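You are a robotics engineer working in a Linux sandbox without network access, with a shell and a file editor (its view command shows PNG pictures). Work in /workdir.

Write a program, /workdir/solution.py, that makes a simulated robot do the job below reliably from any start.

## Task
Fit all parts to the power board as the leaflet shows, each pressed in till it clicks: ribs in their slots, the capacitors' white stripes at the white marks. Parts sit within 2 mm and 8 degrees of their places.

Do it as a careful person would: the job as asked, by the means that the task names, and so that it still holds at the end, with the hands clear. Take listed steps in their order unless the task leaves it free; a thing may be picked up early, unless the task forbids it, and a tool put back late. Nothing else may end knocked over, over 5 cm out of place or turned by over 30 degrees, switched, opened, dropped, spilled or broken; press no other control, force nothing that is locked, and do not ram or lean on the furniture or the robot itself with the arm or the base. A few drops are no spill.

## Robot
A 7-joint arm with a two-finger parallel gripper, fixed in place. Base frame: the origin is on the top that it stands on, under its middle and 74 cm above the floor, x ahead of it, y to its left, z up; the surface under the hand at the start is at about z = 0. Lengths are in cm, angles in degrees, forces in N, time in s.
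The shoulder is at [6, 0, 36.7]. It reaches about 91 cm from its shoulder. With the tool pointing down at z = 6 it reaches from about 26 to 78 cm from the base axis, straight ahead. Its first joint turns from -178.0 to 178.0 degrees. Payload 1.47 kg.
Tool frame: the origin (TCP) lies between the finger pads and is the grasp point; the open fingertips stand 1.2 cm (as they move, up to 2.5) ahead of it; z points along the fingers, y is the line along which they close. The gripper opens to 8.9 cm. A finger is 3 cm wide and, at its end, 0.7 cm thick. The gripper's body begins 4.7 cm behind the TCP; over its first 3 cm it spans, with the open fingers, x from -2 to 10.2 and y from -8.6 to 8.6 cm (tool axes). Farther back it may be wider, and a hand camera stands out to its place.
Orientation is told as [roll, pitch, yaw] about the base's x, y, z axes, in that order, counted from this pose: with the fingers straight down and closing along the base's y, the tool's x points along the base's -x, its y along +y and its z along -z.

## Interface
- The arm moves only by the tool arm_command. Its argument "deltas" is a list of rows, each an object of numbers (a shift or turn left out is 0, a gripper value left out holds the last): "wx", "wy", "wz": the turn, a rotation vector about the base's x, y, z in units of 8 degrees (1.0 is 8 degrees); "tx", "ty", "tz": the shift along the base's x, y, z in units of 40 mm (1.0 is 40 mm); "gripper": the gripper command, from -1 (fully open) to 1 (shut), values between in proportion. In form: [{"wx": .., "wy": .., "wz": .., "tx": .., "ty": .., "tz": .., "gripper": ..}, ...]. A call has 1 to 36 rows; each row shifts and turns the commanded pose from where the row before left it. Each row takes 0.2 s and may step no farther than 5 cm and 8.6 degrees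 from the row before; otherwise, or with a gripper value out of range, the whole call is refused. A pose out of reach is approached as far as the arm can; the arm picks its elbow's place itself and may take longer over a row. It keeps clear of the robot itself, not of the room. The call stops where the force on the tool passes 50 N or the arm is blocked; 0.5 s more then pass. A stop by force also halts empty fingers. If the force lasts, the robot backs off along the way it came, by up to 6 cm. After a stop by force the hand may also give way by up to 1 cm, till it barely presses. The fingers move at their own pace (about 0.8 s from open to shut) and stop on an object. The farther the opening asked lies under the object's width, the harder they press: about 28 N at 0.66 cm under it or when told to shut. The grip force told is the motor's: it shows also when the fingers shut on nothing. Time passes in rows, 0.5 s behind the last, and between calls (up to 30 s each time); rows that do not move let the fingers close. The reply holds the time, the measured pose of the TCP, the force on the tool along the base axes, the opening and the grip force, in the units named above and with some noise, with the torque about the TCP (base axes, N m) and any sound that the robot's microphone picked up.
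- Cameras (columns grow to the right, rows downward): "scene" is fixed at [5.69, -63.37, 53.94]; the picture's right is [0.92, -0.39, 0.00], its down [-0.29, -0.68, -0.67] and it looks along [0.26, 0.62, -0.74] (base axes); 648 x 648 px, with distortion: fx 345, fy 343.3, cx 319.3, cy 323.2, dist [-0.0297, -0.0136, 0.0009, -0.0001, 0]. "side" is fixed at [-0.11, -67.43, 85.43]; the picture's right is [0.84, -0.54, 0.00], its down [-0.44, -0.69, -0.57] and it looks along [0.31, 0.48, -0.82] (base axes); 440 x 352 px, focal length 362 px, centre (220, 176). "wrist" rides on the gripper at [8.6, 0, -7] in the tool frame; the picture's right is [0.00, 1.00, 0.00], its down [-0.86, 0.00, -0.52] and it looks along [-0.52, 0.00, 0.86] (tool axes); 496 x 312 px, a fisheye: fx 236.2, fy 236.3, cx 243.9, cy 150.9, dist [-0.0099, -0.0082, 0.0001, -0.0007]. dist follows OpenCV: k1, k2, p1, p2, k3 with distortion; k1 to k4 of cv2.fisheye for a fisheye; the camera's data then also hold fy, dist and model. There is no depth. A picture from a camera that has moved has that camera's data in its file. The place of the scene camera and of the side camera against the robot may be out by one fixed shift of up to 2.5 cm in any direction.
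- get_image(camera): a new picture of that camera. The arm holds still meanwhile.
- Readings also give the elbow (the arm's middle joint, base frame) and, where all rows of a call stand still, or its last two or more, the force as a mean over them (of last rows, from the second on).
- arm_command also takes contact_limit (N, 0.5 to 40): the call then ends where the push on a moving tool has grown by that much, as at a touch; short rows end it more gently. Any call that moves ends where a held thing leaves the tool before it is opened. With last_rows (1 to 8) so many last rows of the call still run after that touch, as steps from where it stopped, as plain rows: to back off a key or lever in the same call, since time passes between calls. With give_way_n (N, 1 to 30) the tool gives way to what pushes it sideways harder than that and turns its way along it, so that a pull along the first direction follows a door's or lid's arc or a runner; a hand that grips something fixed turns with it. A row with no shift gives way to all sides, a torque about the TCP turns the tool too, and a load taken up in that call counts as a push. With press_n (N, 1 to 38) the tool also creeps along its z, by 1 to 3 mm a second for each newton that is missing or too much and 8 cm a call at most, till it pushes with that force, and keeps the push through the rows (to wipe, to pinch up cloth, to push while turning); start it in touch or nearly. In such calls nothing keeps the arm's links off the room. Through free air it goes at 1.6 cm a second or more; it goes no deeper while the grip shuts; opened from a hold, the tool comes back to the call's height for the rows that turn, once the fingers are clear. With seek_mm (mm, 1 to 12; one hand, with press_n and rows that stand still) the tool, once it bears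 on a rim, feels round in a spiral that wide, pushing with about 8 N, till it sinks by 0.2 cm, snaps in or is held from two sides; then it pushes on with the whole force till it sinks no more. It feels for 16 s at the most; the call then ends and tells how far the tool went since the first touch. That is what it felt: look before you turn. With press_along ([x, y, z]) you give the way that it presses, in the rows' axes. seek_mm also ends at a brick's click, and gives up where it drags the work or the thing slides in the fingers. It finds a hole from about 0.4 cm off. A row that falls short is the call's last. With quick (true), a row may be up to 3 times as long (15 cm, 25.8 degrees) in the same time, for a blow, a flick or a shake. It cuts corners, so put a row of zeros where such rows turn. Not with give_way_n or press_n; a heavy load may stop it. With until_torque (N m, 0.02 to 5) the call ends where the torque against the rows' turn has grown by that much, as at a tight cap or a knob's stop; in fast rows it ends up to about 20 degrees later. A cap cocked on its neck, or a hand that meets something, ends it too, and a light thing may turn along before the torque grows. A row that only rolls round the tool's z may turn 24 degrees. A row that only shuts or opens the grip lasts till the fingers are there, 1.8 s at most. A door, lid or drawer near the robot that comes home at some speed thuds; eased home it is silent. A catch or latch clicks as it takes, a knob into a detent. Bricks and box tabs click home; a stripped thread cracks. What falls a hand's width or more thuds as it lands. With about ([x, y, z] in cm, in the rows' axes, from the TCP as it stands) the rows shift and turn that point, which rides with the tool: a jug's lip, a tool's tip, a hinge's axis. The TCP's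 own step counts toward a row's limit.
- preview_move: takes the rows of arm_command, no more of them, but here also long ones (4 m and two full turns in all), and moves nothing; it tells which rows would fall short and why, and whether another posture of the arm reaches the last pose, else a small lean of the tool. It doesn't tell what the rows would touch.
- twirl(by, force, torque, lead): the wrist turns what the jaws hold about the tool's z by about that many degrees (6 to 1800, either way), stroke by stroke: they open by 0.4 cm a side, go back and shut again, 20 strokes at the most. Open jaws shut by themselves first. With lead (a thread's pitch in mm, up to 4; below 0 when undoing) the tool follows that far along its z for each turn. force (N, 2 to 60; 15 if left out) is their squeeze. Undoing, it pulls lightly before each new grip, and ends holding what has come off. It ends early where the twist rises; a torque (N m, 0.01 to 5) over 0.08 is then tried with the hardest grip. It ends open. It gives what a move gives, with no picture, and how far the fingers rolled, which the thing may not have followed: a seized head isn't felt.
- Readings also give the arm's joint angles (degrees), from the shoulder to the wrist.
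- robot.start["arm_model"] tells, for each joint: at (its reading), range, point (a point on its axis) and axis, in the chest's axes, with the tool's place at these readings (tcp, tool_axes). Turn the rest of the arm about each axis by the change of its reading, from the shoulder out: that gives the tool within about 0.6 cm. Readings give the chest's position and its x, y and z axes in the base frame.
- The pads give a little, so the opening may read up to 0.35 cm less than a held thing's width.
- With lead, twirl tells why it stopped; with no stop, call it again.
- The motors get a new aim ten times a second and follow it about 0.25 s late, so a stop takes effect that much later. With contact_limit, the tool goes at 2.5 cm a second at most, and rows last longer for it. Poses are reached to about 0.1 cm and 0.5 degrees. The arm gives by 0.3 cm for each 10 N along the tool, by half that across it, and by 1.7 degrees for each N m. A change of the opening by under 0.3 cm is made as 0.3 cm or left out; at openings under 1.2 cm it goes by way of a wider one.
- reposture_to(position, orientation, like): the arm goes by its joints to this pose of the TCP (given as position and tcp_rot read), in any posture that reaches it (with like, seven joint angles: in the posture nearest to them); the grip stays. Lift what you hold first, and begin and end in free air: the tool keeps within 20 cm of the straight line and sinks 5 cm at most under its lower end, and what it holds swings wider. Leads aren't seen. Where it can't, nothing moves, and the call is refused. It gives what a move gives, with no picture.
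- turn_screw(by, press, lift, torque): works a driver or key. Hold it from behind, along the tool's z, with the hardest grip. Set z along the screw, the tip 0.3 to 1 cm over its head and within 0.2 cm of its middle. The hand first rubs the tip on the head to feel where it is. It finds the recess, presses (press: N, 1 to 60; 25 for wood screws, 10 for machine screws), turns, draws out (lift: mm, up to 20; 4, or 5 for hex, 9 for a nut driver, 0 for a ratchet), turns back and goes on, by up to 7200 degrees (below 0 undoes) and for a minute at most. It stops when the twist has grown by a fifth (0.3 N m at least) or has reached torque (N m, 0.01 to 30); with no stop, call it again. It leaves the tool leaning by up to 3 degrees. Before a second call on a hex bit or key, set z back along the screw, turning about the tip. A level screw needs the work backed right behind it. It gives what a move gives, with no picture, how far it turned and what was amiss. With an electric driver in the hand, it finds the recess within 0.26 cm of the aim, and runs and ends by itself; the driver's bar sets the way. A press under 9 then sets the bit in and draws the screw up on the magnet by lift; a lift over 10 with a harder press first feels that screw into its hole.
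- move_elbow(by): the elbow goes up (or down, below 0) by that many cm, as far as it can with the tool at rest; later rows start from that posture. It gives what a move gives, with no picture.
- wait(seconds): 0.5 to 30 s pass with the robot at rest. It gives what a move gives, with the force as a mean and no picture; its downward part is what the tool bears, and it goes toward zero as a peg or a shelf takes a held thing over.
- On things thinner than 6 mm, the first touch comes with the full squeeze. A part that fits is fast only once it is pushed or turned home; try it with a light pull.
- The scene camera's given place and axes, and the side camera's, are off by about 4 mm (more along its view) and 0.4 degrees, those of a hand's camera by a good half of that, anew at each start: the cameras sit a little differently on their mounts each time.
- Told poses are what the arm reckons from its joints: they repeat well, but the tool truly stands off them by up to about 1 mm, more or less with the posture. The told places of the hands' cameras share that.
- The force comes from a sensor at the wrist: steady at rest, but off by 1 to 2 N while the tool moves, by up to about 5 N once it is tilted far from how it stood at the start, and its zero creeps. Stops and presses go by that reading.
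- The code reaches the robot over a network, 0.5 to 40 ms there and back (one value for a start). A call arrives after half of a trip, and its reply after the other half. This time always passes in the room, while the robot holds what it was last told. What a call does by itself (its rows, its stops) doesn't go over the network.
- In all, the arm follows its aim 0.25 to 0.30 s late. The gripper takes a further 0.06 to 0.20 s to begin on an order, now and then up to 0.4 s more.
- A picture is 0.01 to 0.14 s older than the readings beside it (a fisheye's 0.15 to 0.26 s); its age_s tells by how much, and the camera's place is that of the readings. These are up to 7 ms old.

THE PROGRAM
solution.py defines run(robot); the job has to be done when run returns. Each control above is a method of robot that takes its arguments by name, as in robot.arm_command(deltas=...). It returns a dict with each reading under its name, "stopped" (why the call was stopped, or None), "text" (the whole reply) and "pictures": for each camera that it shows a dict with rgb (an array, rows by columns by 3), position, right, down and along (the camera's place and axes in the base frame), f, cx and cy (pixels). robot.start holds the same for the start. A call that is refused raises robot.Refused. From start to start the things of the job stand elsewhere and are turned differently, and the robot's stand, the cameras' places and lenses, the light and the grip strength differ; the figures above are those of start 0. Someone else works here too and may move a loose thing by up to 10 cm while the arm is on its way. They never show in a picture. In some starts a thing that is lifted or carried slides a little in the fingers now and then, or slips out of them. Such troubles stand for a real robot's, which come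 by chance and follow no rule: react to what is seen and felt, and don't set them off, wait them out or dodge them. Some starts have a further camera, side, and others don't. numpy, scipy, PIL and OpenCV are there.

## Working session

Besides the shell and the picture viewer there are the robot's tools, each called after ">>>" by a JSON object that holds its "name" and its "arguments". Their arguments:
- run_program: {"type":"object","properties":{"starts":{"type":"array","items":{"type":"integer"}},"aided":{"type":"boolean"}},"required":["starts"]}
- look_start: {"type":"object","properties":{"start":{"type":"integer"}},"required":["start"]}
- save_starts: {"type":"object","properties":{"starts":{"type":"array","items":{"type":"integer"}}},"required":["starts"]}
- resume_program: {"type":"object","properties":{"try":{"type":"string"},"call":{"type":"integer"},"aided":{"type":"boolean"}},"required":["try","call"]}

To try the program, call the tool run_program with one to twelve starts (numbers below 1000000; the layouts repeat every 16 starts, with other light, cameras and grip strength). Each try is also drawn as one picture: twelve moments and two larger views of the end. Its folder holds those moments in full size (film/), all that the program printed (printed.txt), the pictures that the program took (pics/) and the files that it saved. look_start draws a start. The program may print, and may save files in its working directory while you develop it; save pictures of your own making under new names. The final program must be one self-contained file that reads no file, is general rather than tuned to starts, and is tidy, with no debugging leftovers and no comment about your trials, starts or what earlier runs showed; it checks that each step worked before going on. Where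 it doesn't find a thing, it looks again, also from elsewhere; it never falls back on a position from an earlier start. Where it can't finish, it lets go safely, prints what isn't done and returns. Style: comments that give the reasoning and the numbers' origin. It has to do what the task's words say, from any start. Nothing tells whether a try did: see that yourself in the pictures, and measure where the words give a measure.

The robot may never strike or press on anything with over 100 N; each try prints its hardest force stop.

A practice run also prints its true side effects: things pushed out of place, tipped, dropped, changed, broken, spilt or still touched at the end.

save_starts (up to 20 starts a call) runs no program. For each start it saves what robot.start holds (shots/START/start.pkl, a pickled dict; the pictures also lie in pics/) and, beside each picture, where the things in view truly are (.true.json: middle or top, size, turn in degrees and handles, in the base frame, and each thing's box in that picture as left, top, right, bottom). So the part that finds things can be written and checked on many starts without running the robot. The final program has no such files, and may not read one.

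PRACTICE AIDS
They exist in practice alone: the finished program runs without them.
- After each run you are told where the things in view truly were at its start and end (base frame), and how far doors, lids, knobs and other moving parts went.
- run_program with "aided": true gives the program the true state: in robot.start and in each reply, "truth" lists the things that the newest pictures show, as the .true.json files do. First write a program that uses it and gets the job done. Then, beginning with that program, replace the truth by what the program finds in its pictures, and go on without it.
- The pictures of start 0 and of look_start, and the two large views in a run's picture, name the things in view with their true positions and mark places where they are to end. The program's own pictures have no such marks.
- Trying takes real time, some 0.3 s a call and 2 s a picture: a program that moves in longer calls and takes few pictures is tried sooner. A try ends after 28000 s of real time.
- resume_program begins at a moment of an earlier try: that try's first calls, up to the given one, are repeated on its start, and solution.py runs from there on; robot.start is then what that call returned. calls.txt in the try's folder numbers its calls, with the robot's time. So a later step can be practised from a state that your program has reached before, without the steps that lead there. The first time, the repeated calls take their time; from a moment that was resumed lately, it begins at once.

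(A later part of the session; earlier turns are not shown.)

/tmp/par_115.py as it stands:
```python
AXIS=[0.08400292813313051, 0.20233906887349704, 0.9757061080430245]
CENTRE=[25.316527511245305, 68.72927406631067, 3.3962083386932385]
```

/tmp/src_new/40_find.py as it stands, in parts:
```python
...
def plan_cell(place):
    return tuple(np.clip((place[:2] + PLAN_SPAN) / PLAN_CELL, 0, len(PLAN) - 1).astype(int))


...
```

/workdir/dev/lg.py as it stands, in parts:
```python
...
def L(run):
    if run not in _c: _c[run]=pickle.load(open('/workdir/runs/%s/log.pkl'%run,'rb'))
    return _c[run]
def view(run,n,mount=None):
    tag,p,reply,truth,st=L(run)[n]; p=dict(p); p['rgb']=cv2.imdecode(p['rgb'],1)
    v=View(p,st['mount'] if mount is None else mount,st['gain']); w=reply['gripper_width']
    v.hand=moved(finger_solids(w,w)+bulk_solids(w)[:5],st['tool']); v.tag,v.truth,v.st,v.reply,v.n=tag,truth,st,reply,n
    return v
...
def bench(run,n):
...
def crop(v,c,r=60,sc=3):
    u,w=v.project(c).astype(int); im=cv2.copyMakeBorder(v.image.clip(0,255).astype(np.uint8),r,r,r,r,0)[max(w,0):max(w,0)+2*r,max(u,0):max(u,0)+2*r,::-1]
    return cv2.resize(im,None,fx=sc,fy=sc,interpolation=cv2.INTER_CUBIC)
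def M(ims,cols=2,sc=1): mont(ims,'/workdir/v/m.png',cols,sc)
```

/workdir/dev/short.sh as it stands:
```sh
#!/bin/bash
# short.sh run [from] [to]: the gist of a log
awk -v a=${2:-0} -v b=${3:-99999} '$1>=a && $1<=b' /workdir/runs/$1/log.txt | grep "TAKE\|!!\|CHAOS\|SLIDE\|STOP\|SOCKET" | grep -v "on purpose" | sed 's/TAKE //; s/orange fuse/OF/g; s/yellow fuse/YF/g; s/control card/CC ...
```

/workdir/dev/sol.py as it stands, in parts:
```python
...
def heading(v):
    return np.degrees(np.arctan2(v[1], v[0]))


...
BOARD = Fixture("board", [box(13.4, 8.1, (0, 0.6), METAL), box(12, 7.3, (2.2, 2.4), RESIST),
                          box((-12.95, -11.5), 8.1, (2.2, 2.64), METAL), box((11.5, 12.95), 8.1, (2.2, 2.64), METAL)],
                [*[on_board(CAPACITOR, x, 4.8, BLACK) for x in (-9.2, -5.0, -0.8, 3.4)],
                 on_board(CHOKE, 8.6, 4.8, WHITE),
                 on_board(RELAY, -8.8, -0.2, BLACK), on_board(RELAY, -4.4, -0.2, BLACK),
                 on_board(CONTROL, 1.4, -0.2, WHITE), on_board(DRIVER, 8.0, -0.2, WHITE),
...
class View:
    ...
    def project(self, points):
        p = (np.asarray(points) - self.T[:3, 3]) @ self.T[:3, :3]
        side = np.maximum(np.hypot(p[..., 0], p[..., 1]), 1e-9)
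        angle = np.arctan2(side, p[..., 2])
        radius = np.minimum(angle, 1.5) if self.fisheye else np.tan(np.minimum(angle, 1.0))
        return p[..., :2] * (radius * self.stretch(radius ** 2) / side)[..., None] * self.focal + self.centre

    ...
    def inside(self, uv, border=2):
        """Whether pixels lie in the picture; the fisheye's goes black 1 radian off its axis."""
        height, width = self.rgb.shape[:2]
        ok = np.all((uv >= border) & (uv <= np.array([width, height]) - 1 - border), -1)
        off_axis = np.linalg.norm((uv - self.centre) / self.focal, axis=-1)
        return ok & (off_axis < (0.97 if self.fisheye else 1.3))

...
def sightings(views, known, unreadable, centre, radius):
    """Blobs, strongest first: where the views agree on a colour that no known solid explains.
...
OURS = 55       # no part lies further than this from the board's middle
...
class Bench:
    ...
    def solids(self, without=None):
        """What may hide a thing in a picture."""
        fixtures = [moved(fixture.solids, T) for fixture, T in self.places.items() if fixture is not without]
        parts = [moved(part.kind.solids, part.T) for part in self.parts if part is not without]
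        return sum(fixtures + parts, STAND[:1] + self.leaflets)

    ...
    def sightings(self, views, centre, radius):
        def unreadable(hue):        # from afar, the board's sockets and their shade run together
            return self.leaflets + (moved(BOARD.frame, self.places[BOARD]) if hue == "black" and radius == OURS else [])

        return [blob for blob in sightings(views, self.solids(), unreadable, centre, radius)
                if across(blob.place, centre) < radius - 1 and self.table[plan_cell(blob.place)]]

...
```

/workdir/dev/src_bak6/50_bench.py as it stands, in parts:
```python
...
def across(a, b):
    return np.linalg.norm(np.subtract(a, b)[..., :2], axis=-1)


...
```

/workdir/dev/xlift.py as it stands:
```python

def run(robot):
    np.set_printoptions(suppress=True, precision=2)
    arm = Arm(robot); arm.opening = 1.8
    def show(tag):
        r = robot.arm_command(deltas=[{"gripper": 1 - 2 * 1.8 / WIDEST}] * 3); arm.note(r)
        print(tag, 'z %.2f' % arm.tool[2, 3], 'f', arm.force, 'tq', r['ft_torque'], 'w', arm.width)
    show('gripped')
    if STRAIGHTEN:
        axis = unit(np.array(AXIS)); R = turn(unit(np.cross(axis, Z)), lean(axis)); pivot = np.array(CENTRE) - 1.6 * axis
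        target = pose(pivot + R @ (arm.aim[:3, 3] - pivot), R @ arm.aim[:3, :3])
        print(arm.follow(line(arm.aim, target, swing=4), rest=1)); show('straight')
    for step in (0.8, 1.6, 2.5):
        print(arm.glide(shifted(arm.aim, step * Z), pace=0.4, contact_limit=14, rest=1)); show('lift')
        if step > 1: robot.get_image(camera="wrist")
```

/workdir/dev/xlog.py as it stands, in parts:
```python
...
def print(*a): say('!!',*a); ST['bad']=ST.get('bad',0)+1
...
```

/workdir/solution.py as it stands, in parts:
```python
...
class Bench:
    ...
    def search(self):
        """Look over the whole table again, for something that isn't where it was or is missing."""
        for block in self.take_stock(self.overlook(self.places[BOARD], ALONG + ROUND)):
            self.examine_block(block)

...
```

>>> {"name": "resume_program", "arguments": {"try": "034_start115", "call": 332}}

```text
start 115: the program ran to its end; ended at 553 s after 9 calls; force stops 0; side effects: pb cap is still touched; picture: runs/035_start115/film.png
truly, at the start (base frame, cm): capacitor middle [30.6, 76.3, 1.5], turned 61.0 degrees; capacitor middle [50.3, 67.6, 1.5], turned -11.0 degrees; capacitor middle [39.7, 62.9, 1.5], turned 93.0 degrees; capacitor middle [19.5, 65.7, 3.4], turned -94.0 degrees; ring choke middle [44.8, 51.5, 0.9], turned -22.0 degrees; relay middle [22.0, 57.6, 3.0], turned 40.0 degrees; relay middle [24.3, 47.6, 1.6], turned 153.0 degrees; control card middle [32.0, 13.7, 3.2], turned -90.0 degrees; driver card middle [32.0, 20.1, 3.2], turned -90.0 degrees; orange fuse middle [27.6, 20.1, 2.6], turned -90.0 degrees; orange fuse middle [23.6, 13.7, 2.6], turned -90.0 degrees; yellow fuse middle [27.6, 13.7, 2.6], turned -90.0 degrees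; orange fuse middle [23.6, 20.1, 2.6], turned -90.0 degrees; short terminal block middle [18.3, 29.2, 0.8], turned -63.0 degrees; long terminal block middle [21.3, 37.6, 0.8], turned -114.0 degrees; kitting block middle [25.5, 16.9, 1.4], turned -90.0 degrees
truly, at the end (base frame, cm): capacitor middle [38.9, 46.0, 4.9], turned -89.0 degrees; capacitor middle [25.3, 68.8, 8.2], turned -24.0 degrees; capacitor middle [38.9, 41.8, 4.9], turned -88.0 degrees; capacitor middle [38.9, 50.2, 4.9], turned -89.0 degrees; ring choke middle [44.8, 51.5, 0.9], turned -22.0 degrees; relay middle [22.2, 52.0, 1.4], turned 144.0 degrees; relay middle [24.3, 47.6, 1.6], turned 153.0 degrees; control card middle [32.0, 13.7, 3.2], turned -90.0 degrees; driver card middle [32.0, 20.1, 3.2], turned -90.0 degrees; orange fuse middle [27.6, 20.1, 2.6], turned -90.0 degrees; orange fuse middle [23.6, 13.7, 2.6], turned -90.0 degrees; yellow fuse middle [27.6, 13.7, 2.6], turned -90.0 degrees; orange fuse middle [23.6, 20.1, 2.6], turned -90.0 degrees; short terminal block middle [18.3, 29.2, 0.8], turned -63.0 degrees; long terminal block middle [21.3, 37.6, 0.8], turned -114.0 degrees; kitting block middle [21.7, 62.1, 5.3], turned -63.0 degrees
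gripped z 5.93 f [-1.49 -2.47  2.06] tq [0.01, 0.0, 0.01] w 2.97
None
lift z 6.71 f [-0.28 -0.55 -3.72] tq [0.31, -0.26, -0.02] w 2.97
None
lift z 8.24 f [-0.52 -0.58 -3.93] tq [0.33, -0.28, -0.03] w 2.97
None
lift z 10.77 f [-0.12 -0.48 -3.33] tq [0.26, -0.23, -0.03] w 2.97
```

```bash
cd /workdir/dev; (cat sol.py xlift.py /tmp/par_115.py; echo "STRAIGHTEN=True") > ../solution.py
```

```text
(no output)
```

>>> {"name": "resume_program", "arguments": {"try": "034_start115", "call": 332}}

```text
start 115: the program ran to its end; ended at 556 s after 11 calls; force stops 0; side effects: pb cap is still touched; picture: runs/036_start115/film.png
truly, at the start (base frame, cm): capacitor middle [30.6, 76.3, 1.5], turned 61.0 degrees; capacitor middle [50.3, 67.6, 1.5], turned -11.0 degrees; capacitor middle [39.7, 62.9, 1.5], turned 93.0 degrees; capacitor middle [19.5, 65.7, 3.4], turned -94.0 degrees; ring choke middle [44.8, 51.5, 0.9], turned -22.0 degrees; relay middle [22.0, 57.6, 3.0], turned 40.0 degrees; relay middle [24.3, 47.6, 1.6], turned 153.0 degrees; control card middle [32.0, 13.7, 3.2], turned -90.0 degrees; driver card middle [32.0, 20.1, 3.2], turned -90.0 degrees; orange fuse middle [27.6, 20.1, 2.6], turned -90.0 degrees; orange fuse middle [23.6, 13.7, 2.6], turned -90.0 degrees; yellow fuse middle [27.6, 13.7, 2.6], turned -90.0 degrees; orange fuse middle [23.6, 20.1, 2.6], turned -90.0 degrees; short terminal block middle [18.3, 29.2, 0.8], turned -63.0 degrees; long terminal block middle [21.3, 37.6, 0.8], turned -114.0 degrees; kitting block middle [25.5, 16.9, 1.4], turned -90.0 degrees
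truly, at the end (base frame, cm): capacitor middle [38.9, 46.0, 4.9], turned -89.0 degrees; capacitor middle [25.1, 68.5, 8.3], turned -24.0 degrees; capacitor middle [38.9, 41.8, 4.9], turned -88.0 degrees; relay middle [22.1, 57.6, 3.0], turned 40.0 degrees; relay middle [24.3, 47.6, 1.6], turned 153.0 degrees; control card middle [32.0, 13.7, 3.2], turned -90.0 degrees; driver card middle [32.0, 20.1, 3.2], turned -90.0 degrees; orange fuse middle [27.6, 20.1, 2.6], turned -90.0 degrees; orange fuse middle [23.6, 13.7, 2.6], turned -90.0 degrees; yellow fuse middle [27.6, 13.7, 2.6], turned -90.0 degrees; orange fuse middle [23.6, 20.1, 2.6], turned -90.0 degrees; short terminal block middle [18.3, 29.2, 0.8], turned -63.0 degrees; long terminal block middle [21.3, 37.6, 0.8], turned -114.0 degrees; kitting block middle [21.4, 62.0, 1.3], turned -64.0 degrees; power board leaflet middle [58.2, 41.0, 13.3], turned -90.0 degrees
gripped z 5.93 f [-1.49 -2.47  2.06] tq [0.01, -0.01, 0.0] w 2.97
None
straight z 5.86 f [ 0.2  -0.16  0.47] tq [0.06, -0.01, 0.0] w 2.97
None
lift z 6.55 f [-0.28 -0.42 -0.38] tq [0.06, -0.08, -0.03] w 2.97
None
lift z 8.19 f [ 0.05 -0.3  -0.24] tq [0.03, -0.01, 0.02] w 2.97
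None
lift z 10.71 f [ 0.01 -0.35 -0.54] tq [0.06, -0.02, -0.01] w 2.97
```

```bash
cd /workdir/dev; cp ../final_029.py ../solution.py; cat > t182.py <<'E'
import glob,re,numpy as np
rows=[]
for fn in sorted(glob.glob('/workdir/runs/0[23]*/log.txt')):
    run=fn.split('/')[-2]
    if run<'025': continue
    kind=None
    for l in open(fn):
        m=re.search(r'TAKE (.*) at ',l)
        if m: kind=m.group(1).split()[-1 if 'block' not in l else -2][:5]; heard=False; off=None; how=None; first=None
        if 'heard: snap' in l or 'heard: click' in l: heard=True
        m=re.search(r'  (touch|press|seek) .*off \[([^]]*)\]',l)
        if m:
            off=np.array(m.group(2).split(),float); how=m.group(1)
            if how=='touch': first=off[2]
        if re.search(r'^ *\d+   bear',l) and 'TIP' not in l and off is not None:
            tr=np.array([[float(a),float(b)] for a,b in re.findall(r'(-?\d+)@(-?[\d.]+)',l)])
            rows.append((run,l.split()[0],kind,how,heard,np.hypot(*off[:2]),off[2],first,tr[:,0].max()))
for k in sorted({r[2] for r in rows}):
  for how in ('press','seek'):
    d=np.array([r[5:8] for r in rows if r[2]==k and r[3]==how and r[4]])
    if len(d): print(k,how,len(d),'aside',np.percentile(d[:,0],[50,90,100]).round(2),'z',np.percentile(d[:,1],[50,90,100]).round(2),'touch',np.percentile(d[:,2],[50,90,100]).round(2))
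for r in rows:
    if not r[4]: print('no click',r[0],r[1],r[2],r[3],'aside %.2f z %.2f touch %.2f force %.0f'%r[5:])
E
python3 t182.py
```

```text
capac press 264 aside [0.1  0.18 0.34] z [0.54 0.63 1.04] touch [1.   1.1  1.93]
capac seek 1 aside [0.08 0.08 0.08] z [0.72 0.72 0.72] touch [1.25 1.25 1.25]
card press 15 aside [0.13 0.18 0.23] z [0.16 0.34 0.35] touch [0.78 0.87 0.92]
choke press 51 aside [0.09 0.16 0.22] z [0.1  0.19 0.61] touch [0.16 0.51 0.97]
choke seek 5 aside [0.22 0.29 0.29] z [0.13 0.39 0.43] touch [0.69 0.94 0.98]
fuse press 239 aside [0.08 0.16 0.3 ] z [0.46 0.57 0.72] touch [1.33 1.46 1.64]
fuse seek 30 aside [0.17 0.27 0.3 ] z [0.37 0.68 0.72] touch [0.66 0.88 0.97]
relay press 91 aside [0.11 0.15 0.2 ] z [0.61 0.67 0.72] touch [1.27 1.32 1.38]
relay seek 40 aside [0.41 0.5  0.54] z [0.54 0.67 0.91] touch [0.85 1.44 1.64]
termi press 96 aside [0.07 0.14 0.2 ] z [0.13 0.2  0.34] touch [0.22 0.94 1.11]
termi seek 3 aside [0.12 0.14 0.14] z [0.14 0.15 0.15] touch [1.08 1.11 1.12]
no click 025_start51 144 capac press aside 0.14 z 0.55 touch 1.00 force 29
no click 025_start53 889 relay seek aside 0.57 z 0.85 touch 1.20 force 38
no click 026_start73 151 capac press aside 0.10 z 0.57 touch 1.07 force 26
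no click 026_start74 1320 fuse seek aside 0.15 z 0.08 touch 0.22 force 38
no click 027_start87 504 capac press aside 0.09 z 0.63 touch 1.14 force 27
no click 028_start90 1389 fuse seek aside 0.11 z 0.10 touch 0.16 force 40
no click 028_start91 915 choke press aside 0.19 z -0.29 touch 0.14 force 1
no click 028_start91 1583 fuse seek aside 0.10 z -0.06 touch 0.39 force 31
no click 028_start95 165 capac press aside 0.10 z 0.60 touch 1.06 force 28
no click 028_start98 1010 relay seek aside 0.50 z 0.61 touch 0.82 force 37
no click 028_start98 1364 fuse press aside 0.08 z 0.69 touch 1.25 force 38
no click 032_start110 1210 relay seek aside 3.99 z 0.35 touch 3.94 force 33
no click 034_start115 1305 choke seek aside 0.70 z 1.48 touch 2.27 force 26
no click 034_start115 1543 choke seek aside 1.19 z 0.86 touch 2.83 force 40
no click 034_start119 1116 fuse seek aside 0.18 z 0.45 touch 0.68 force 41
no click 034_start126 1021 relay seek aside 0.32 z 0.74 touch 2.80 force 40
no click 034_start126 1264 fuse seek aside 0.40 z 1.61 touch 2.83 force 39
```

```bash
cd /workdir/dev; awk '$1>=1466 && $1<=1830' ../runs/034_start126/log.txt | cut -c1-200 | grep -v SURVEY; for s in 116 118 120 121 122 123 124; do echo "== $s"; grep '!!\|thud\|SLIDE' ../runs/034_start$s/log.txt | grep -v "All parts" | cut -c1-140; done; for r in 028_start94 027_start78 025_start62 032_start110; do echo "== $r"; ./short.sh $r | sed -n '/SOCKET 14/,$p' | head -8; done
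```

```text
1466 SOCKET 14 long terminal block real 1634
1538 EXAMINE [ 36. -34.   4.] #144-146  []
1584 EXAMINE [ 36. -34.   4.] #156-158  []
1584 !! long terminal block: it's nowhere to be seen
1628 EXAMINE [ 36. -34.   4.] #168-170  []
1674 EXAMINE [ 36. -34.   4.] #180-182  []
1674 !! long terminal block: it's nowhere to be seen
1720 EXAMINE [ 36. -34.   4.] #192-194  []
1765 EXAMINE [ 36. -34.   4.] #204-206  []
1765 !! long terminal block: it's nowhere to be seen
1812 EXAMINE [ 36. -34.   4.] #216-218  []
1829 EXAMINE [ 18. -39.   0.] #219-221 long   []
1829 TAKE long terminal block at [ 17. -38.   1.] cost 9.7 w 3.2 mg 0.40 lean 17->60 table[ 48. -18.] up
== 116
 608 !! ring choke: the held thing left the tool; the commanded pose is now the measured one
== 118
 397 !! capacitor: stopped in row 7: the held thing left the tool; the commanded pose is now the measured one
 558 !! capacitor: the held thing left the tool; the commanded pose is now the measured one
== 120
 199 !! capacitor: the held thing left the tool; the commanded pose is now the measured one
 412 !! capacitor: the held thing left the tool; the commanded pose is now the measured one
 781 !! capacitor: it isn't where it was
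 888 !! capacitor: stopped in row 5: the held thing left the tool; the commanded pose is now the measured one
1254 !! relay: the held thing left the tool; the commanded pose is now the measured one
1508     heard: thud
1508 !! control card: the held thing left the tool; the commanded pose is now the measured one
1529 SLIDE [ 48.14 -15.54   3.23][180.   0. 140.] [ 38.37 -27.19   3.23] 0
== 121
 656 SLIDE [15.38 44.76  3.23][180.   0.  80.] [ 8.29 46.01  3.23] 0
 875 !! No view from there: it found no way there; nothing moved
== 122
 443 !! capacitor: the held thing left the tool; the commanded pose is now the measured one
 775 SLIDE [61.89 17.68  3.73][180.   0.  40.] [54.05 27.03  3.73] 0
== 123
 984 !! orange fuse: it isn't where it was
== 124
 143 !! capacitor: no free way
 717 !! No view from there: no free way
 717 !! No view from there: no free way
 717 !! No view from there: no free way
== 028_start94
1501 SOCKET 14 long real 1651
1516 long at [17 -37 1] c10.3 w 3.2 mg 0.25 18->60 table[48 -17] up
1570 long at [48 -17 2] c2.0 w 3.2 mg 0.60 0->0 board FINAL
1626 !! All parts are fitted.
== 027_start78
1317 SOCKET 14 long real 1576
1331 long at [17 -38 1] c9.2 w 3.2 mg 0.40 23->45 table[46 -18] up
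1372 long at [46 -18 2] c2.0 w 3.2 mg 0.60 0->0 board FINAL
1419 !! All parts are fitted.
== 025_start62
1462 SOCKET 14 long real 1943
1476 long at [17 -38 1] c9.1 w 3.2 mg 0.40 9->60 table[48 -17] up
1510 long at [48 -17 2] c1.9 w 3.2 mg 0.60 0->0 board FINAL
1563 !! All parts are fitted.
== 032_start110
2778 SOCKET 14 long real 2504
2778 long at [17 -38 1] c9.2 w 3.2 mg 0.40 22->45 table[46 -18] up
2808 long at [46 -18 2] c2.0 w 3.2 mg 0.60 0->0 board FINAL
2826 CHAOS DROP long [26.45 -31.06 8.73]
2842 long at [27 -32 3] c17.8 w 1.2 mg 0.25 54->30 table[52 0] lying
2864 !! long: the fingers met something
2952 long at [27 -32 4] c13.7 w 3.2 mg 0.40 16->15 table[46 -18] lying
3026 long at [46 -18 1] c11.2 w 3.2 mg 0.60 0->0 table[46 -18] lying
```

```bash
cd /workdir/dev; sed -n 76,204p src/50_bench.py; python3 - <<'E'
from lg import *
log=L('034_start126')
for n in (20,133,134,144,156,168,180,192,204,216,219):
    st=log[n][4]; print(n,log[n][0][-60:],[(h,pl.round(0),round(float(s),2),r) for h,pl,s,r in st['blobs'] if 'green' in h and across(pl,(17,-37.6,0))<8],{k[-5:]:(T[:2,3].round(1),round(heading(T[:3,0]))) for k,T in st['places'].items() if k!='board'})
E
```

```text
    def overlook(self, board, places):
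        """A picture of each of a row of places; it begins at the row's nearer end."""
        places, room = carry(board, places), self.room()
        way = 1 if across(places[0], self.arm.tool[:3, 3]) < across(places[-1], self.arm.tool[:3, 3]) else -1
        return [self.eye.overlook(place, room) for place in places[::way]][::way]

    def survey(self):
        """Find the board, the leaflets, the blocks and where parts seem to be. The camera's
        mount is measured now, while the board is bare and so just like its model."""
        board = self.find_board()
        *views, beyond = self.overlook(board, [*ALONG, BEYOND])
        self.eye.gain = table_gain(views, board)
        for view in [*views, beyond]:
            view.gain = self.eye.gain
        nearest = sorted(views, key=lambda view: apart(view.T, board)[0])[:2]
        self.places[BOARD] = board = levelled(fit_fixture(BOARD, nearest, board)[0].T)
        leaflets = [T for T, contrast in find_leaflets([*views, beyond], board) if contrast > 0.2]
        self.leaflets = [solid for T in leaflets for solid in moved(LEAFLET, T)]
        # The leaflets stand with their backs to a wall.
        back = max([carry(inverse(board), T[:3, 3])[1] for T in leaflets] + [12]) + 19.5
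        self.wall = moved([box(110, (back, back + 8), (0, 90), WHITE)], board)
        self.take_stock(views)      # roughly, to keep clear of things
        close, room = [], self.room()
        for x in (-5, 5, 5, -5):
            close.append(self.eye.look_at(carry(board, (x, 0, 3)), room, close, distances=(22, 27)))
        self.places = {BOARD: self.eye.calibrate(close, board, self.solids(without=BOARD))}
        for view in views + close:
            view.T = view.told @ self.eye.mount
        blocks = self.take_stock(views)
        self.blobs = self.sightings(views + close, board[:3, 3], OURS)
        for block in blocks:
            self.examine_block(block)

    def search(self):
        """Look over the whole table again, for something that isn't where it was or is missing."""
        for block in self.take_stock(self.overlook(self.places[BOARD], ALONG + ROUND)):
            self.examine_block(block)

    def take_stock(self, views):
        """Find the table, blobs and blocks in views from above; gives the blocks in new places."""
        board, fresh = self.places[BOARD], []
        x, y, _ = np.moveaxis(carry(inverse(board), PLAN), -1, 0)
        beside = (np.abs(x) < 45) & (y > -28) & (y < 18) & ((np.abs(x) > 18) | (y < -13))
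        # In its place a block scores well over these; the two share one plate, so the plainer goes last.
        for block, enough in ((CARD_BLOCK, 0.8), (RING_BLOCK, 0.65)):
            T, likeness, agreement = find_fixture(block, views, beside, self.solids(without=block))
            known = block in self.places and np.all(np.less(apart(T, self.places[block]), (0.6, 3)))
            if likeness + agreement > enough and not known:
                self.places[block] = T
                fresh.append(block)
            if block in self.places:
                beside &= across(PLAN, self.places[block][:3, 3]) > 12
        self.map_table(views)
        self.blobs = self.sightings(views, board[:3, 3], OURS)
        self.examined, self.examined_before = [], self.examined_before + self.examined
        # Another job's things begin 38 cm from the board. The furthest are tall, and as grey as the table.
        far = across(PLAN, board[:3, 3])
        self.clutter = np.where(far > OURS, 10, 4.5 * ((far > 38) & ~self.bare))
        for T, radius in [(T, 13) for T in self.places.values()] + [(part.T, 5) for part in self.parts]:
            self.clutter[across(PLAN, T[:3, 3]) < radius] = 0
        return fresh

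    def map_table(self, views):
        """The table is the hull of its larger bare patches."""
        self.bare = bare_table(views)
        regions, _ = ndimage.label(self.bare)
        sizes = np.bincount(regions.ravel()) * PLAN_CELL ** 2
        self.bare &= sizes[regions] > 150
        self.table = np.zeros(self.bare.shape, np.uint8)
        if self.bare.any():
            cv2.fillConvexPoly(self.table, cv2.convexHull(cv2.findNonZero(np.uint8(self.bare))), 1)

    def sightings(self, views, centre, radius):
        def unreadable(hue):        # from afar, the board's sockets and their shade run together
            return self.leaflets + (moved(BOARD.frame, self.places[BOARD]) if hue == "black" and radius == OURS else [])

        return [blob for blob in sightings(views, self.solids(), unreadable, centre, radius)
                if across(blob.place, centre) < radius - 1 and self.table[plan_cell(blob.place)]]

    def examine_block(self, block):
        views, room, centre = [], self.room(), carry(self.places[block], 2 * Z)
        for _ in range(3):
            views.append(self.eye.look_at(centre, room, views, distances=(21, 26, 31)))
        self.places[block] = levelled(fit_fixture(block, views, self.places[block], self.solids(without=block))[0].T)
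        self.digest(views, centre, 14)
        self.places[block] = levelled(fit_fixture(block, views, self.places[block], self.solids(without=block))[0].T)
        for part in self.loose():
            if block is CARD_BLOCK and across(part.T[:3, 3], centre) < 9 and part.sure and lean(part.T[:3, 2]) < 1:
                part.studied = True

    def examine(self, place, radius):
        """Look at a place from three sides, and from more while a part there is in doubt.
        What has only been seen from further off may have been misread, and is made out anew."""
        self.examined.append(place)
        for part in self.loose():
            part.sure &= across(part.T[:3, 3], place) > 2.5
        views, room, ends = [], self.room(), ()
        for count in range(1, 7):
            views.append(self.eye.look_at(place, room, views, sides=ends, within=44))
            if count >= 3:
                self.digest(views[-4:], place, radius)
                there = [part for part in self.loose() if across(part.T[:3, 3], place) < 2.5]
                unknown = [blob for blob in self.blobs if blob.real and across(blob.place, place) < 2.5]
                if all(part.sure for part in there) and (there or not unknown or count > 3):
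                    break
                # Which way round a part lies shows best at its ends.
                ends = [sign * part.T[:3, 2] for part in there if lean(part.T[:3, 2]) > 45 for sign in (-1, 1)]
        self.clutter[bare_table(views) & (across(PLAN, place) < 14) & (self.clutter < 10)] = 0
        for part in there:
            part.studied = True
            if part.kind is CAPACITOR and lean(part.T[:3, 2]) < 20:
                part.T = self.read_stripe(part)

    def read_stripe(self, part):
        """An upright capacitor's pose, with its turn taken from a picture that faces the stripe."""
        facing, views = part.T[:3, :3] @ unit(Z - Y), []
        spinning = belief([0.3, 0.3, 0.3, 0.05, 0.05, 30], part.T[:3, :3])
        starts = [part.T @ pose(yaw=yaw) for yaw in (0, -25, 25)]
        for _ in range(3):
            views.append(self.eye.look_at(part.T[:3, 3], self.room(), views, sides=[facing], within=18))
            matches = watching(views[-1:], CAPACITOR, part.T, self.solids(without=part), 0.05, 0.5)
            fit = min((align(matches, T, CLOSING_IN[1:], (T, spinning)) for T in starts), key=lambda fit: fit.left)
            if fit.share < FITS:
                return pose(part.T[:3, 3], fit.T[:3, :3])
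        raise Trouble("the capacitor's stripe can't be made out")

    def digest(self, views, centre, radius):
        """Bring what is known round a place up to date with close views of it."""
        doubtful, tried = [], []
20 choose/examine/examine/look_at/look_from [] {'cards': (array([ 15.2, -26.9]), 178), 'nests': (array([ 59.9, -32.9]), -180)}
133 fill/choose/search/overlook/overlook/look_from [] {'cards': (array([ 15.2, -26.9]), 178), 'nests': (array([ 59.9, -32.9]), -180)}
134 fill/choose/search/overlook/overlook/look_from [] {'cards': (array([ 15.2, -26.9]), 178), 'nests': (array([ 59.9, -32.9]), -180)}
144 choose/examine/examine/look_at/look_from [] {'cards': (array([ 15.3, -26.9]), -2), 'nests': (array([ 56.1, -34.1]), -176)}
156 choose/examine/examine/look_at/look_from [] {'cards': (array([ 15.3, -26.9]), -2), 'nests': (array([ 56.1, -34.1]), -176)}
168 choose/examine/examine/look_at/look_from [] {'cards': (array([ 15.3, -26.9]), -2), 'nests': (array([ 56.1, -34.1]), -176)}
180 choose/examine/examine/look_at/look_from [] {'cards': (array([ 15.3, -26.9]), -2), 'nests': (array([ 56.1, -34.1]), -176)}
192 choose/examine/examine/look_at/look_from [] {'cards': (array([ 15.3, -26.9]), -2), 'nests': (array([ 56.1, -34.1]), -176)}
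204 choose/examine/examine/look_at/look_from [] {'cards': (array([ 15.3, -26.9]), -2), 'nests': (array([ 56.1, -34.1]), -176)}
216 choose/examine/examine/look_at/look_from [('green', array([ 18., -39.,   0.]), 0.04, np.False_)] {'cards': (array([ 15.3, -26.9]), -2), 'nests': (array([ 56.1, -34.1]), -176)}
219 choose/examine/examine/look_at/look_from [('green', array([ 18., -39.,   0.]), 0.04, np.False_)] {'cards': (array([ 15.3, -26.9]), -2), 'nests': (array([ 56.1, -34.1]), -176)}
```

```bash
cd /workdir/dev; cat src/40_find.py | sed -n 95,159p; cat > t183.py <<'E'
from lg import *
run='034_start126'; c=np.array((17.1,-37.6,1.3)); ims=[]
for n in list(range(2,18))+list(range(132,144)):
    v=view(run,n)
    if v.inside(v.project(c),10) and len(ims)<18:
        im=np.ascontiguousarray(crop(v,c,30,3)); cv2.putText(im,'%d %.0f'%(n,np.linalg.norm(v.T[:3,3]-c)),(2,14),0,.5,(0,255,255),1); ims.append(im)
M(ims,6)
E
python3 t183.py
```

```text
def fit_fixture(fixture, views, T, others=(), rounds=8):
    """Align a fixture; gives its fit and how well the details agree (a correlation)."""
    matches = [Match(view, fixture, T, others, step=1 + (apart(view.T, T)[0] < 28), slack=1) for view in views]
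    fit = align(matches, T, np.linspace(1, 0, rounds), (T, FLAT), edges_only=True)
    details = [m.details(fit.T, 2.3 if fixture is BOARD else 0.6) for m in matches]
    a, b = np.hstack([[model[inner].ravel(), picture[inner].ravel()] for model, picture, inner in details])
    return fit, a @ b / np.sqrt((a @ a + 1) * (b @ b + 1))


def find_fixture(fixture, views, allowed, others=()):
    """Where the views show a fixture best: its pose, likeness and agreement."""
    plan, seen = plan_view(views, fixture.sockets[0].floor[2, 3] + 0.4)
    found = [(None, 0, 0)]
    for likeness, T in best_places(fixture, plan, allowed & seen, 3) if np.any(allowed & seen) else ():
        nearest = sorted((v for v in views if v.inside(v.project(T[:3, 3]))), key=lambda v: apart(v.T, T)[0])
        for way in (T, T @ pose(yaw=180)):
            fit, agreement = fit_fixture(fixture, nearest[:2] or views, way, others)
            found.append((levelled(fit.T), likeness, agreement))
    return max(found, key=lambda f: f[1] + f[2])


# A leaflet is an A3 card that leans back by 27 degrees on a fold. Its origin is the middle
# of its lower edge, with y to the back.
LEAFLET_FACE = pose(rotation=turn(X, 63.2))
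LEAFLET = [box(21, (0, 29.7), (-0.3, 0), WHITE).placed(LEAFLET_FACE), box(21, (13, 19.3), (0, 26.5), WHITE)]


def find_leaflets(views, board):
    """The leaflets behind the board: white margins, with the table before and beside them."""
    along, up = np.linspace(-20, 20, 11), (1.5, 4, 6.5)
    inner = [(x, 0.9, 0) for x in along] + [(x, y, 0) for x in (-20.2, 20.2) for y in up]
    outer = [(x, -0.9, 0) for x in along] + [(x, y, 0) for x in (-21.9, 21.9) for y in up]
    points = carry(LEAFLET_FACE, inner + outer)
    whites = []
    for view in views:
        r, g, b = np.moveaxis(view.image, -1, 0)
        white = blur(np.clip((r - 155) / 25, 0, 1) * (r > 0.92 * b) * (r < 1.3 * b), 1.0)
        whites.append(np.where(view.open_sight(), white, np.nan))

    def scores(frame, places):
        poses = np.tile(frame, (len(places), 1, 1))
        poses[:, :3, 3] = carry(frame, places * [1, 1, 0])
        poses[:, :3, :3] = frame[:3, :3] @ turns(Z, places[:, 2])
        placed, total, count = carry_all(poses, points), 0, 0.5
        for view, white in zip(views, whites):
            contrast = np.subtract(*np.split(view.sample(white, placed), 2, axis=1))
            total, count = total + np.nan_to_num(contrast), count + np.isfinite(contrast)
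        return poses, np.mean(total / count, 1)

    def grid(*ranges):
        return np.stack(np.meshgrid(*ranges), -1).reshape(-1, 3)

    def refined(T):     # the lower margin fits as well when shifted along itself; only the sides tell
        for reach, steps in ((4, 7), (20, 41), (1, 7)):
            shifts = grid(np.linspace(-reach, reach, steps), np.linspace(-0.9, 0.9, 7), np.linspace(-3, 3, 7))
            poses, fine = scores(T, shifts)
            T = poses[fine.argmax()]
        return T, fine.max()

    places = grid(np.arange(-14, 85, 2.0), np.arange(6, 28, 1.0), np.arange(-24, 25, 4.0))
    (starts, rough), found = scores(board, places), []
    for _ in range(2):
        found.append(max(map(refined, starts[np.argsort(-rough)[:4]]), key=lambda leaflet: leaflet[1]))
        rough[across(starts[:, :3, 3], found[-1][0][:3, 3]) < 42] = -1
    return found
```

View /workdir/v/m.png

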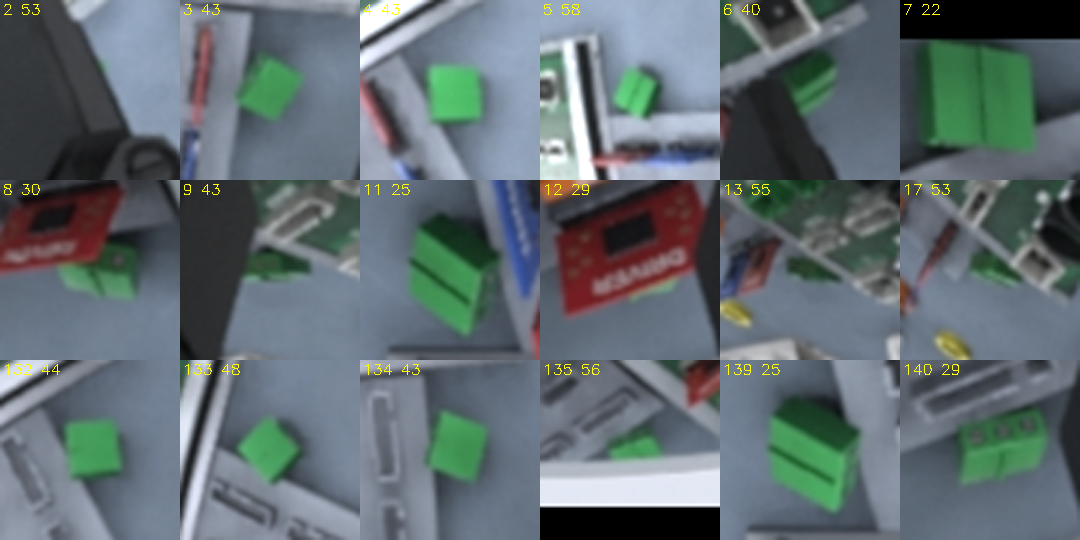

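```bash
cd /workdir/dev; sed -n 1,70p src/40_find.py; grep SURVEY ../runs/034_start126/log.txt | head -1 | cut -c1-420; cat > t184.py <<'E'
from lg import *
run='034_start126'; c=np.array((17.1,-37.6,1.3)); b=bench(run,133)
print([L(run)[n][0][-35:] for n in range(130,146)])
views=[view(run,n) for n in range(130,139)]
print('table',b.table[plan_cell(c)],[(nm,T[:3,3].round(0)) for nm,T,s,so in L(run)[133][4]['parts'] if so is None])
def show(bl): print([(x.hue,x.place.round(0),round(float(x.strength),2)) for x in bl if 'green' in x.hue and across(x.place,c)<8])
show(b.sightings(views,b.places[BOARD][:3,3],OURS))
show(sightings(views,[],lambda h:[],b.places[BOARD][:3,3],OURS))
show(sightings(views,b.solids(),lambda h:[],b.places[BOARD][:3,3],OURS))
E
python3 t184.py
```

```text
# ------------------------------------------------------------------ finding fixtures

PLAN_CELL, PLAN_SPAN = 0.5, Room.SPAN
PLAN = np.stack(np.meshgrid(*[np.arange(-PLAN_SPAN, PLAN_SPAN, PLAN_CELL)] * 2, [0.0], indexing="ij"), -1)[:, :, 0]


def plan_cell(place):
    return tuple(np.clip((place[:2] + PLAN_SPAN) / PLAN_CELL, 0, len(PLAN) - 1).astype(int))


def plan_view(views, height):
    """The plane at a height as the views show it from above, and where any shows it."""
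    points = PLAN + height * Z
    total, weights = 0, 1e-30
    for view in views:
        uv = view.project(points).astype(np.float32)
        seen = view.sample(view.open_sight(), points, False)
        away = view.T[:3, 3] - points
        weight = seen * (unit(away)[..., 2] * view.focal[0] / np.linalg.norm(away, axis=-1)) ** 8
        total = total + weight[..., None] * cv2.remap(blur(view.image, 0.8), uv, None, cv2.INTER_LINEAR)
        weights = weights + weight
    seen = weights > 1e-6
    plan = (total / weights[..., None]).astype(np.float32)
    plan[~seen] = plan[seen].mean(0)
    return plan, seen


def table_gain(views, board):
    """The factors that bring the table's colour, the commonest round the board, to TABLE."""
    plan, seen = plan_view(views, 0)
    x, y, _ = np.moveaxis(carry(inverse(board), PLAN), -1, 0)
    colours = plan[seen & (np.abs(x) < 40) & (y > -25) & (y < 10) & ((np.abs(x) > 15) | (y < -10))]
    colour = np.median(colours, 0)
    for within in (0.2, 0.1, 0.06):
        ratio = np.log((colours + 1) / colour)
        alike = (np.ptp(ratio, axis=1) < within) & (np.abs(ratio.mean(1)) < 0.4)     # in light or shade
        colour = np.median(colours[alike], 0) if alike.any() else colour
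    return views[0].gain * TABLE / colour


def bare_table(views):
    """Where the plan has the table's hue, in light or shade."""
    plan, seen = plan_view(views, 0)
    ratio = np.log((blur(plan, 1) + 1) / TABLE)
    return ~grow(~(seen & (np.ptp(ratio, axis=-1) < 0.12) & (np.abs(ratio.mean(-1) + 0.2) < 0.6)), 2)


def top_view(model, radius):
    """A model's colours from above, on the table, and where it or a rim round it lies."""
    n = int(radius / PLAN_CELL)
    x, y = np.mgrid[-3 * n - 1:3 * n + 2, -3 * n - 1:3 * n + 2] * PLAN_CELL / 3
    drop, colours = np.full(x.shape, np.inf), np.tile(np.float32(TABLE), x.shape + (1,))
    for solid in model.solids:
        t, _ = solid.hit((x, y, 100.0), np.float32(-Z).reshape(3, 1, 1))
        colours[t < drop], drop = solid.colour, np.minimum(t, drop)
    return cv2.resize(colours, (2 * n + 1,) * 2, interpolation=cv2.INTER_AREA), grow(np.isfinite(drop)[1::3, 1::3], 3)


def best_places(model, plan, allowed, count):
    """The poses at which the model's top view is most like the plan view, with their likeness."""
    colours, region = top_view(model, 19)
    n, (i, j) = len(region) // 2, np.nonzero(allowed)
    window = np.s_[max(i.min() - n, 0):i.max() + n, max(j.min() - n, 0):j.max() + n]
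    pattern, image = shade_and_hue(colours), shade_and_hue(plan[window])
    image = np.clip(image, pattern.min((0, 1)), pattern.max((0, 1)))    # or bright parts would rule
    pattern, found = (pattern - pattern[region].mean(0)) * region[..., None], []
    for yaw in range(0, 360, 4):
        spin = cv2.getRotationMatrix2D((n, n), yaw, 1)
  93 SURVEY #16 mount [ 0.01  0.09 -0.58][0.2 0.1 0.1] ['[ 36.06 -34.16  -0.01][  0.   -0.1 180. ]', '[ 15.21 -26.88  -0.  ][  0.    0.  178.1]', '[ 59.89 -32.87  -0.  ][   0.     0.  -179.8]'] leaf ['[ 30.92 -63.77  13.25][   0.     0.  -177.1]', '[-29.3  -62.14  13.25][  0.    0.  179.9]'] ['dri', 'con', 'ora', 'ora', 'ora', 'yel', 'sho', 'dri?', 'cap', 'cap?'] real 301
['/search/overlook/overlook/look_from', '/search/overlook/overlook/look_from', '/search/overlook/overlook/look_from', '/search/overlook/overlook/look_from', '/search/overlook/overlook/look_from', '/search/overlook/overlook/look_from', '/search/overlook/overlook/look_from', '/search/overlook/overlook/look_from', 'rch/examine_block/look_at/look_from', 'rch/examine_block/look_at/look_from', 'rch/examine_block/look_at/look_from', 'rch/examine_block/look_at/look_from', 'rch/examine_block/look_at/look_from', 'rch/examine_block/look_at/look_from', 'e/examine/examine/look_at/look_from', 'e/examine/examine/look_at/look_from']
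table 1 [('short terminal block', array([ 17., -38.,   1.])), ('driver card', array([ 22., -36.,   3.])), ('control card', array([ 43., -39.,   4.]))]
[]Traceback (most recent call last):
  File "/workdir/dev/t184.py", line 8, in <module>
    show(sightings(views,[],lambda h:[],b.places[BOARD][:3,3],OURS))
         ~~~~~~~~~^^^^^^^^^^^^^^^^^^^^^^^^^^^^^^^^^^^^^^^^^^^^^^^^^
  File "/workdir/dev/sol.py", line 1333, in sightings
    depth, faces = whole.render(model, np.eye(4))
                   ~~~~~~~~~~~~^^^^^^^^^^^^^^^^^^
  File "/workdir/dev/sol.py", line 472, in render
    uv = (self.view.project(carry(T, model.corners)) - self.low + 0.5) * self.fine / self.step
                            ~~~~~^^^^^^^^^^^^^^^^^^
  File "/workdir/dev/sol.py", line 47, in carry
    return np.asarray(points, float) @ T[:3, :3].T + T[:3, 3]
           ~~~~~~~~~~~~~~~~~~~~~~~~~~^~~~~~~~~~~~~
ValueError: matmul: Input operand 1 has a mismatch in its core dimension 0, with gufunc signature (n?,k),(k,m?)->(n?,m?) (size 3 is different from 0)
```

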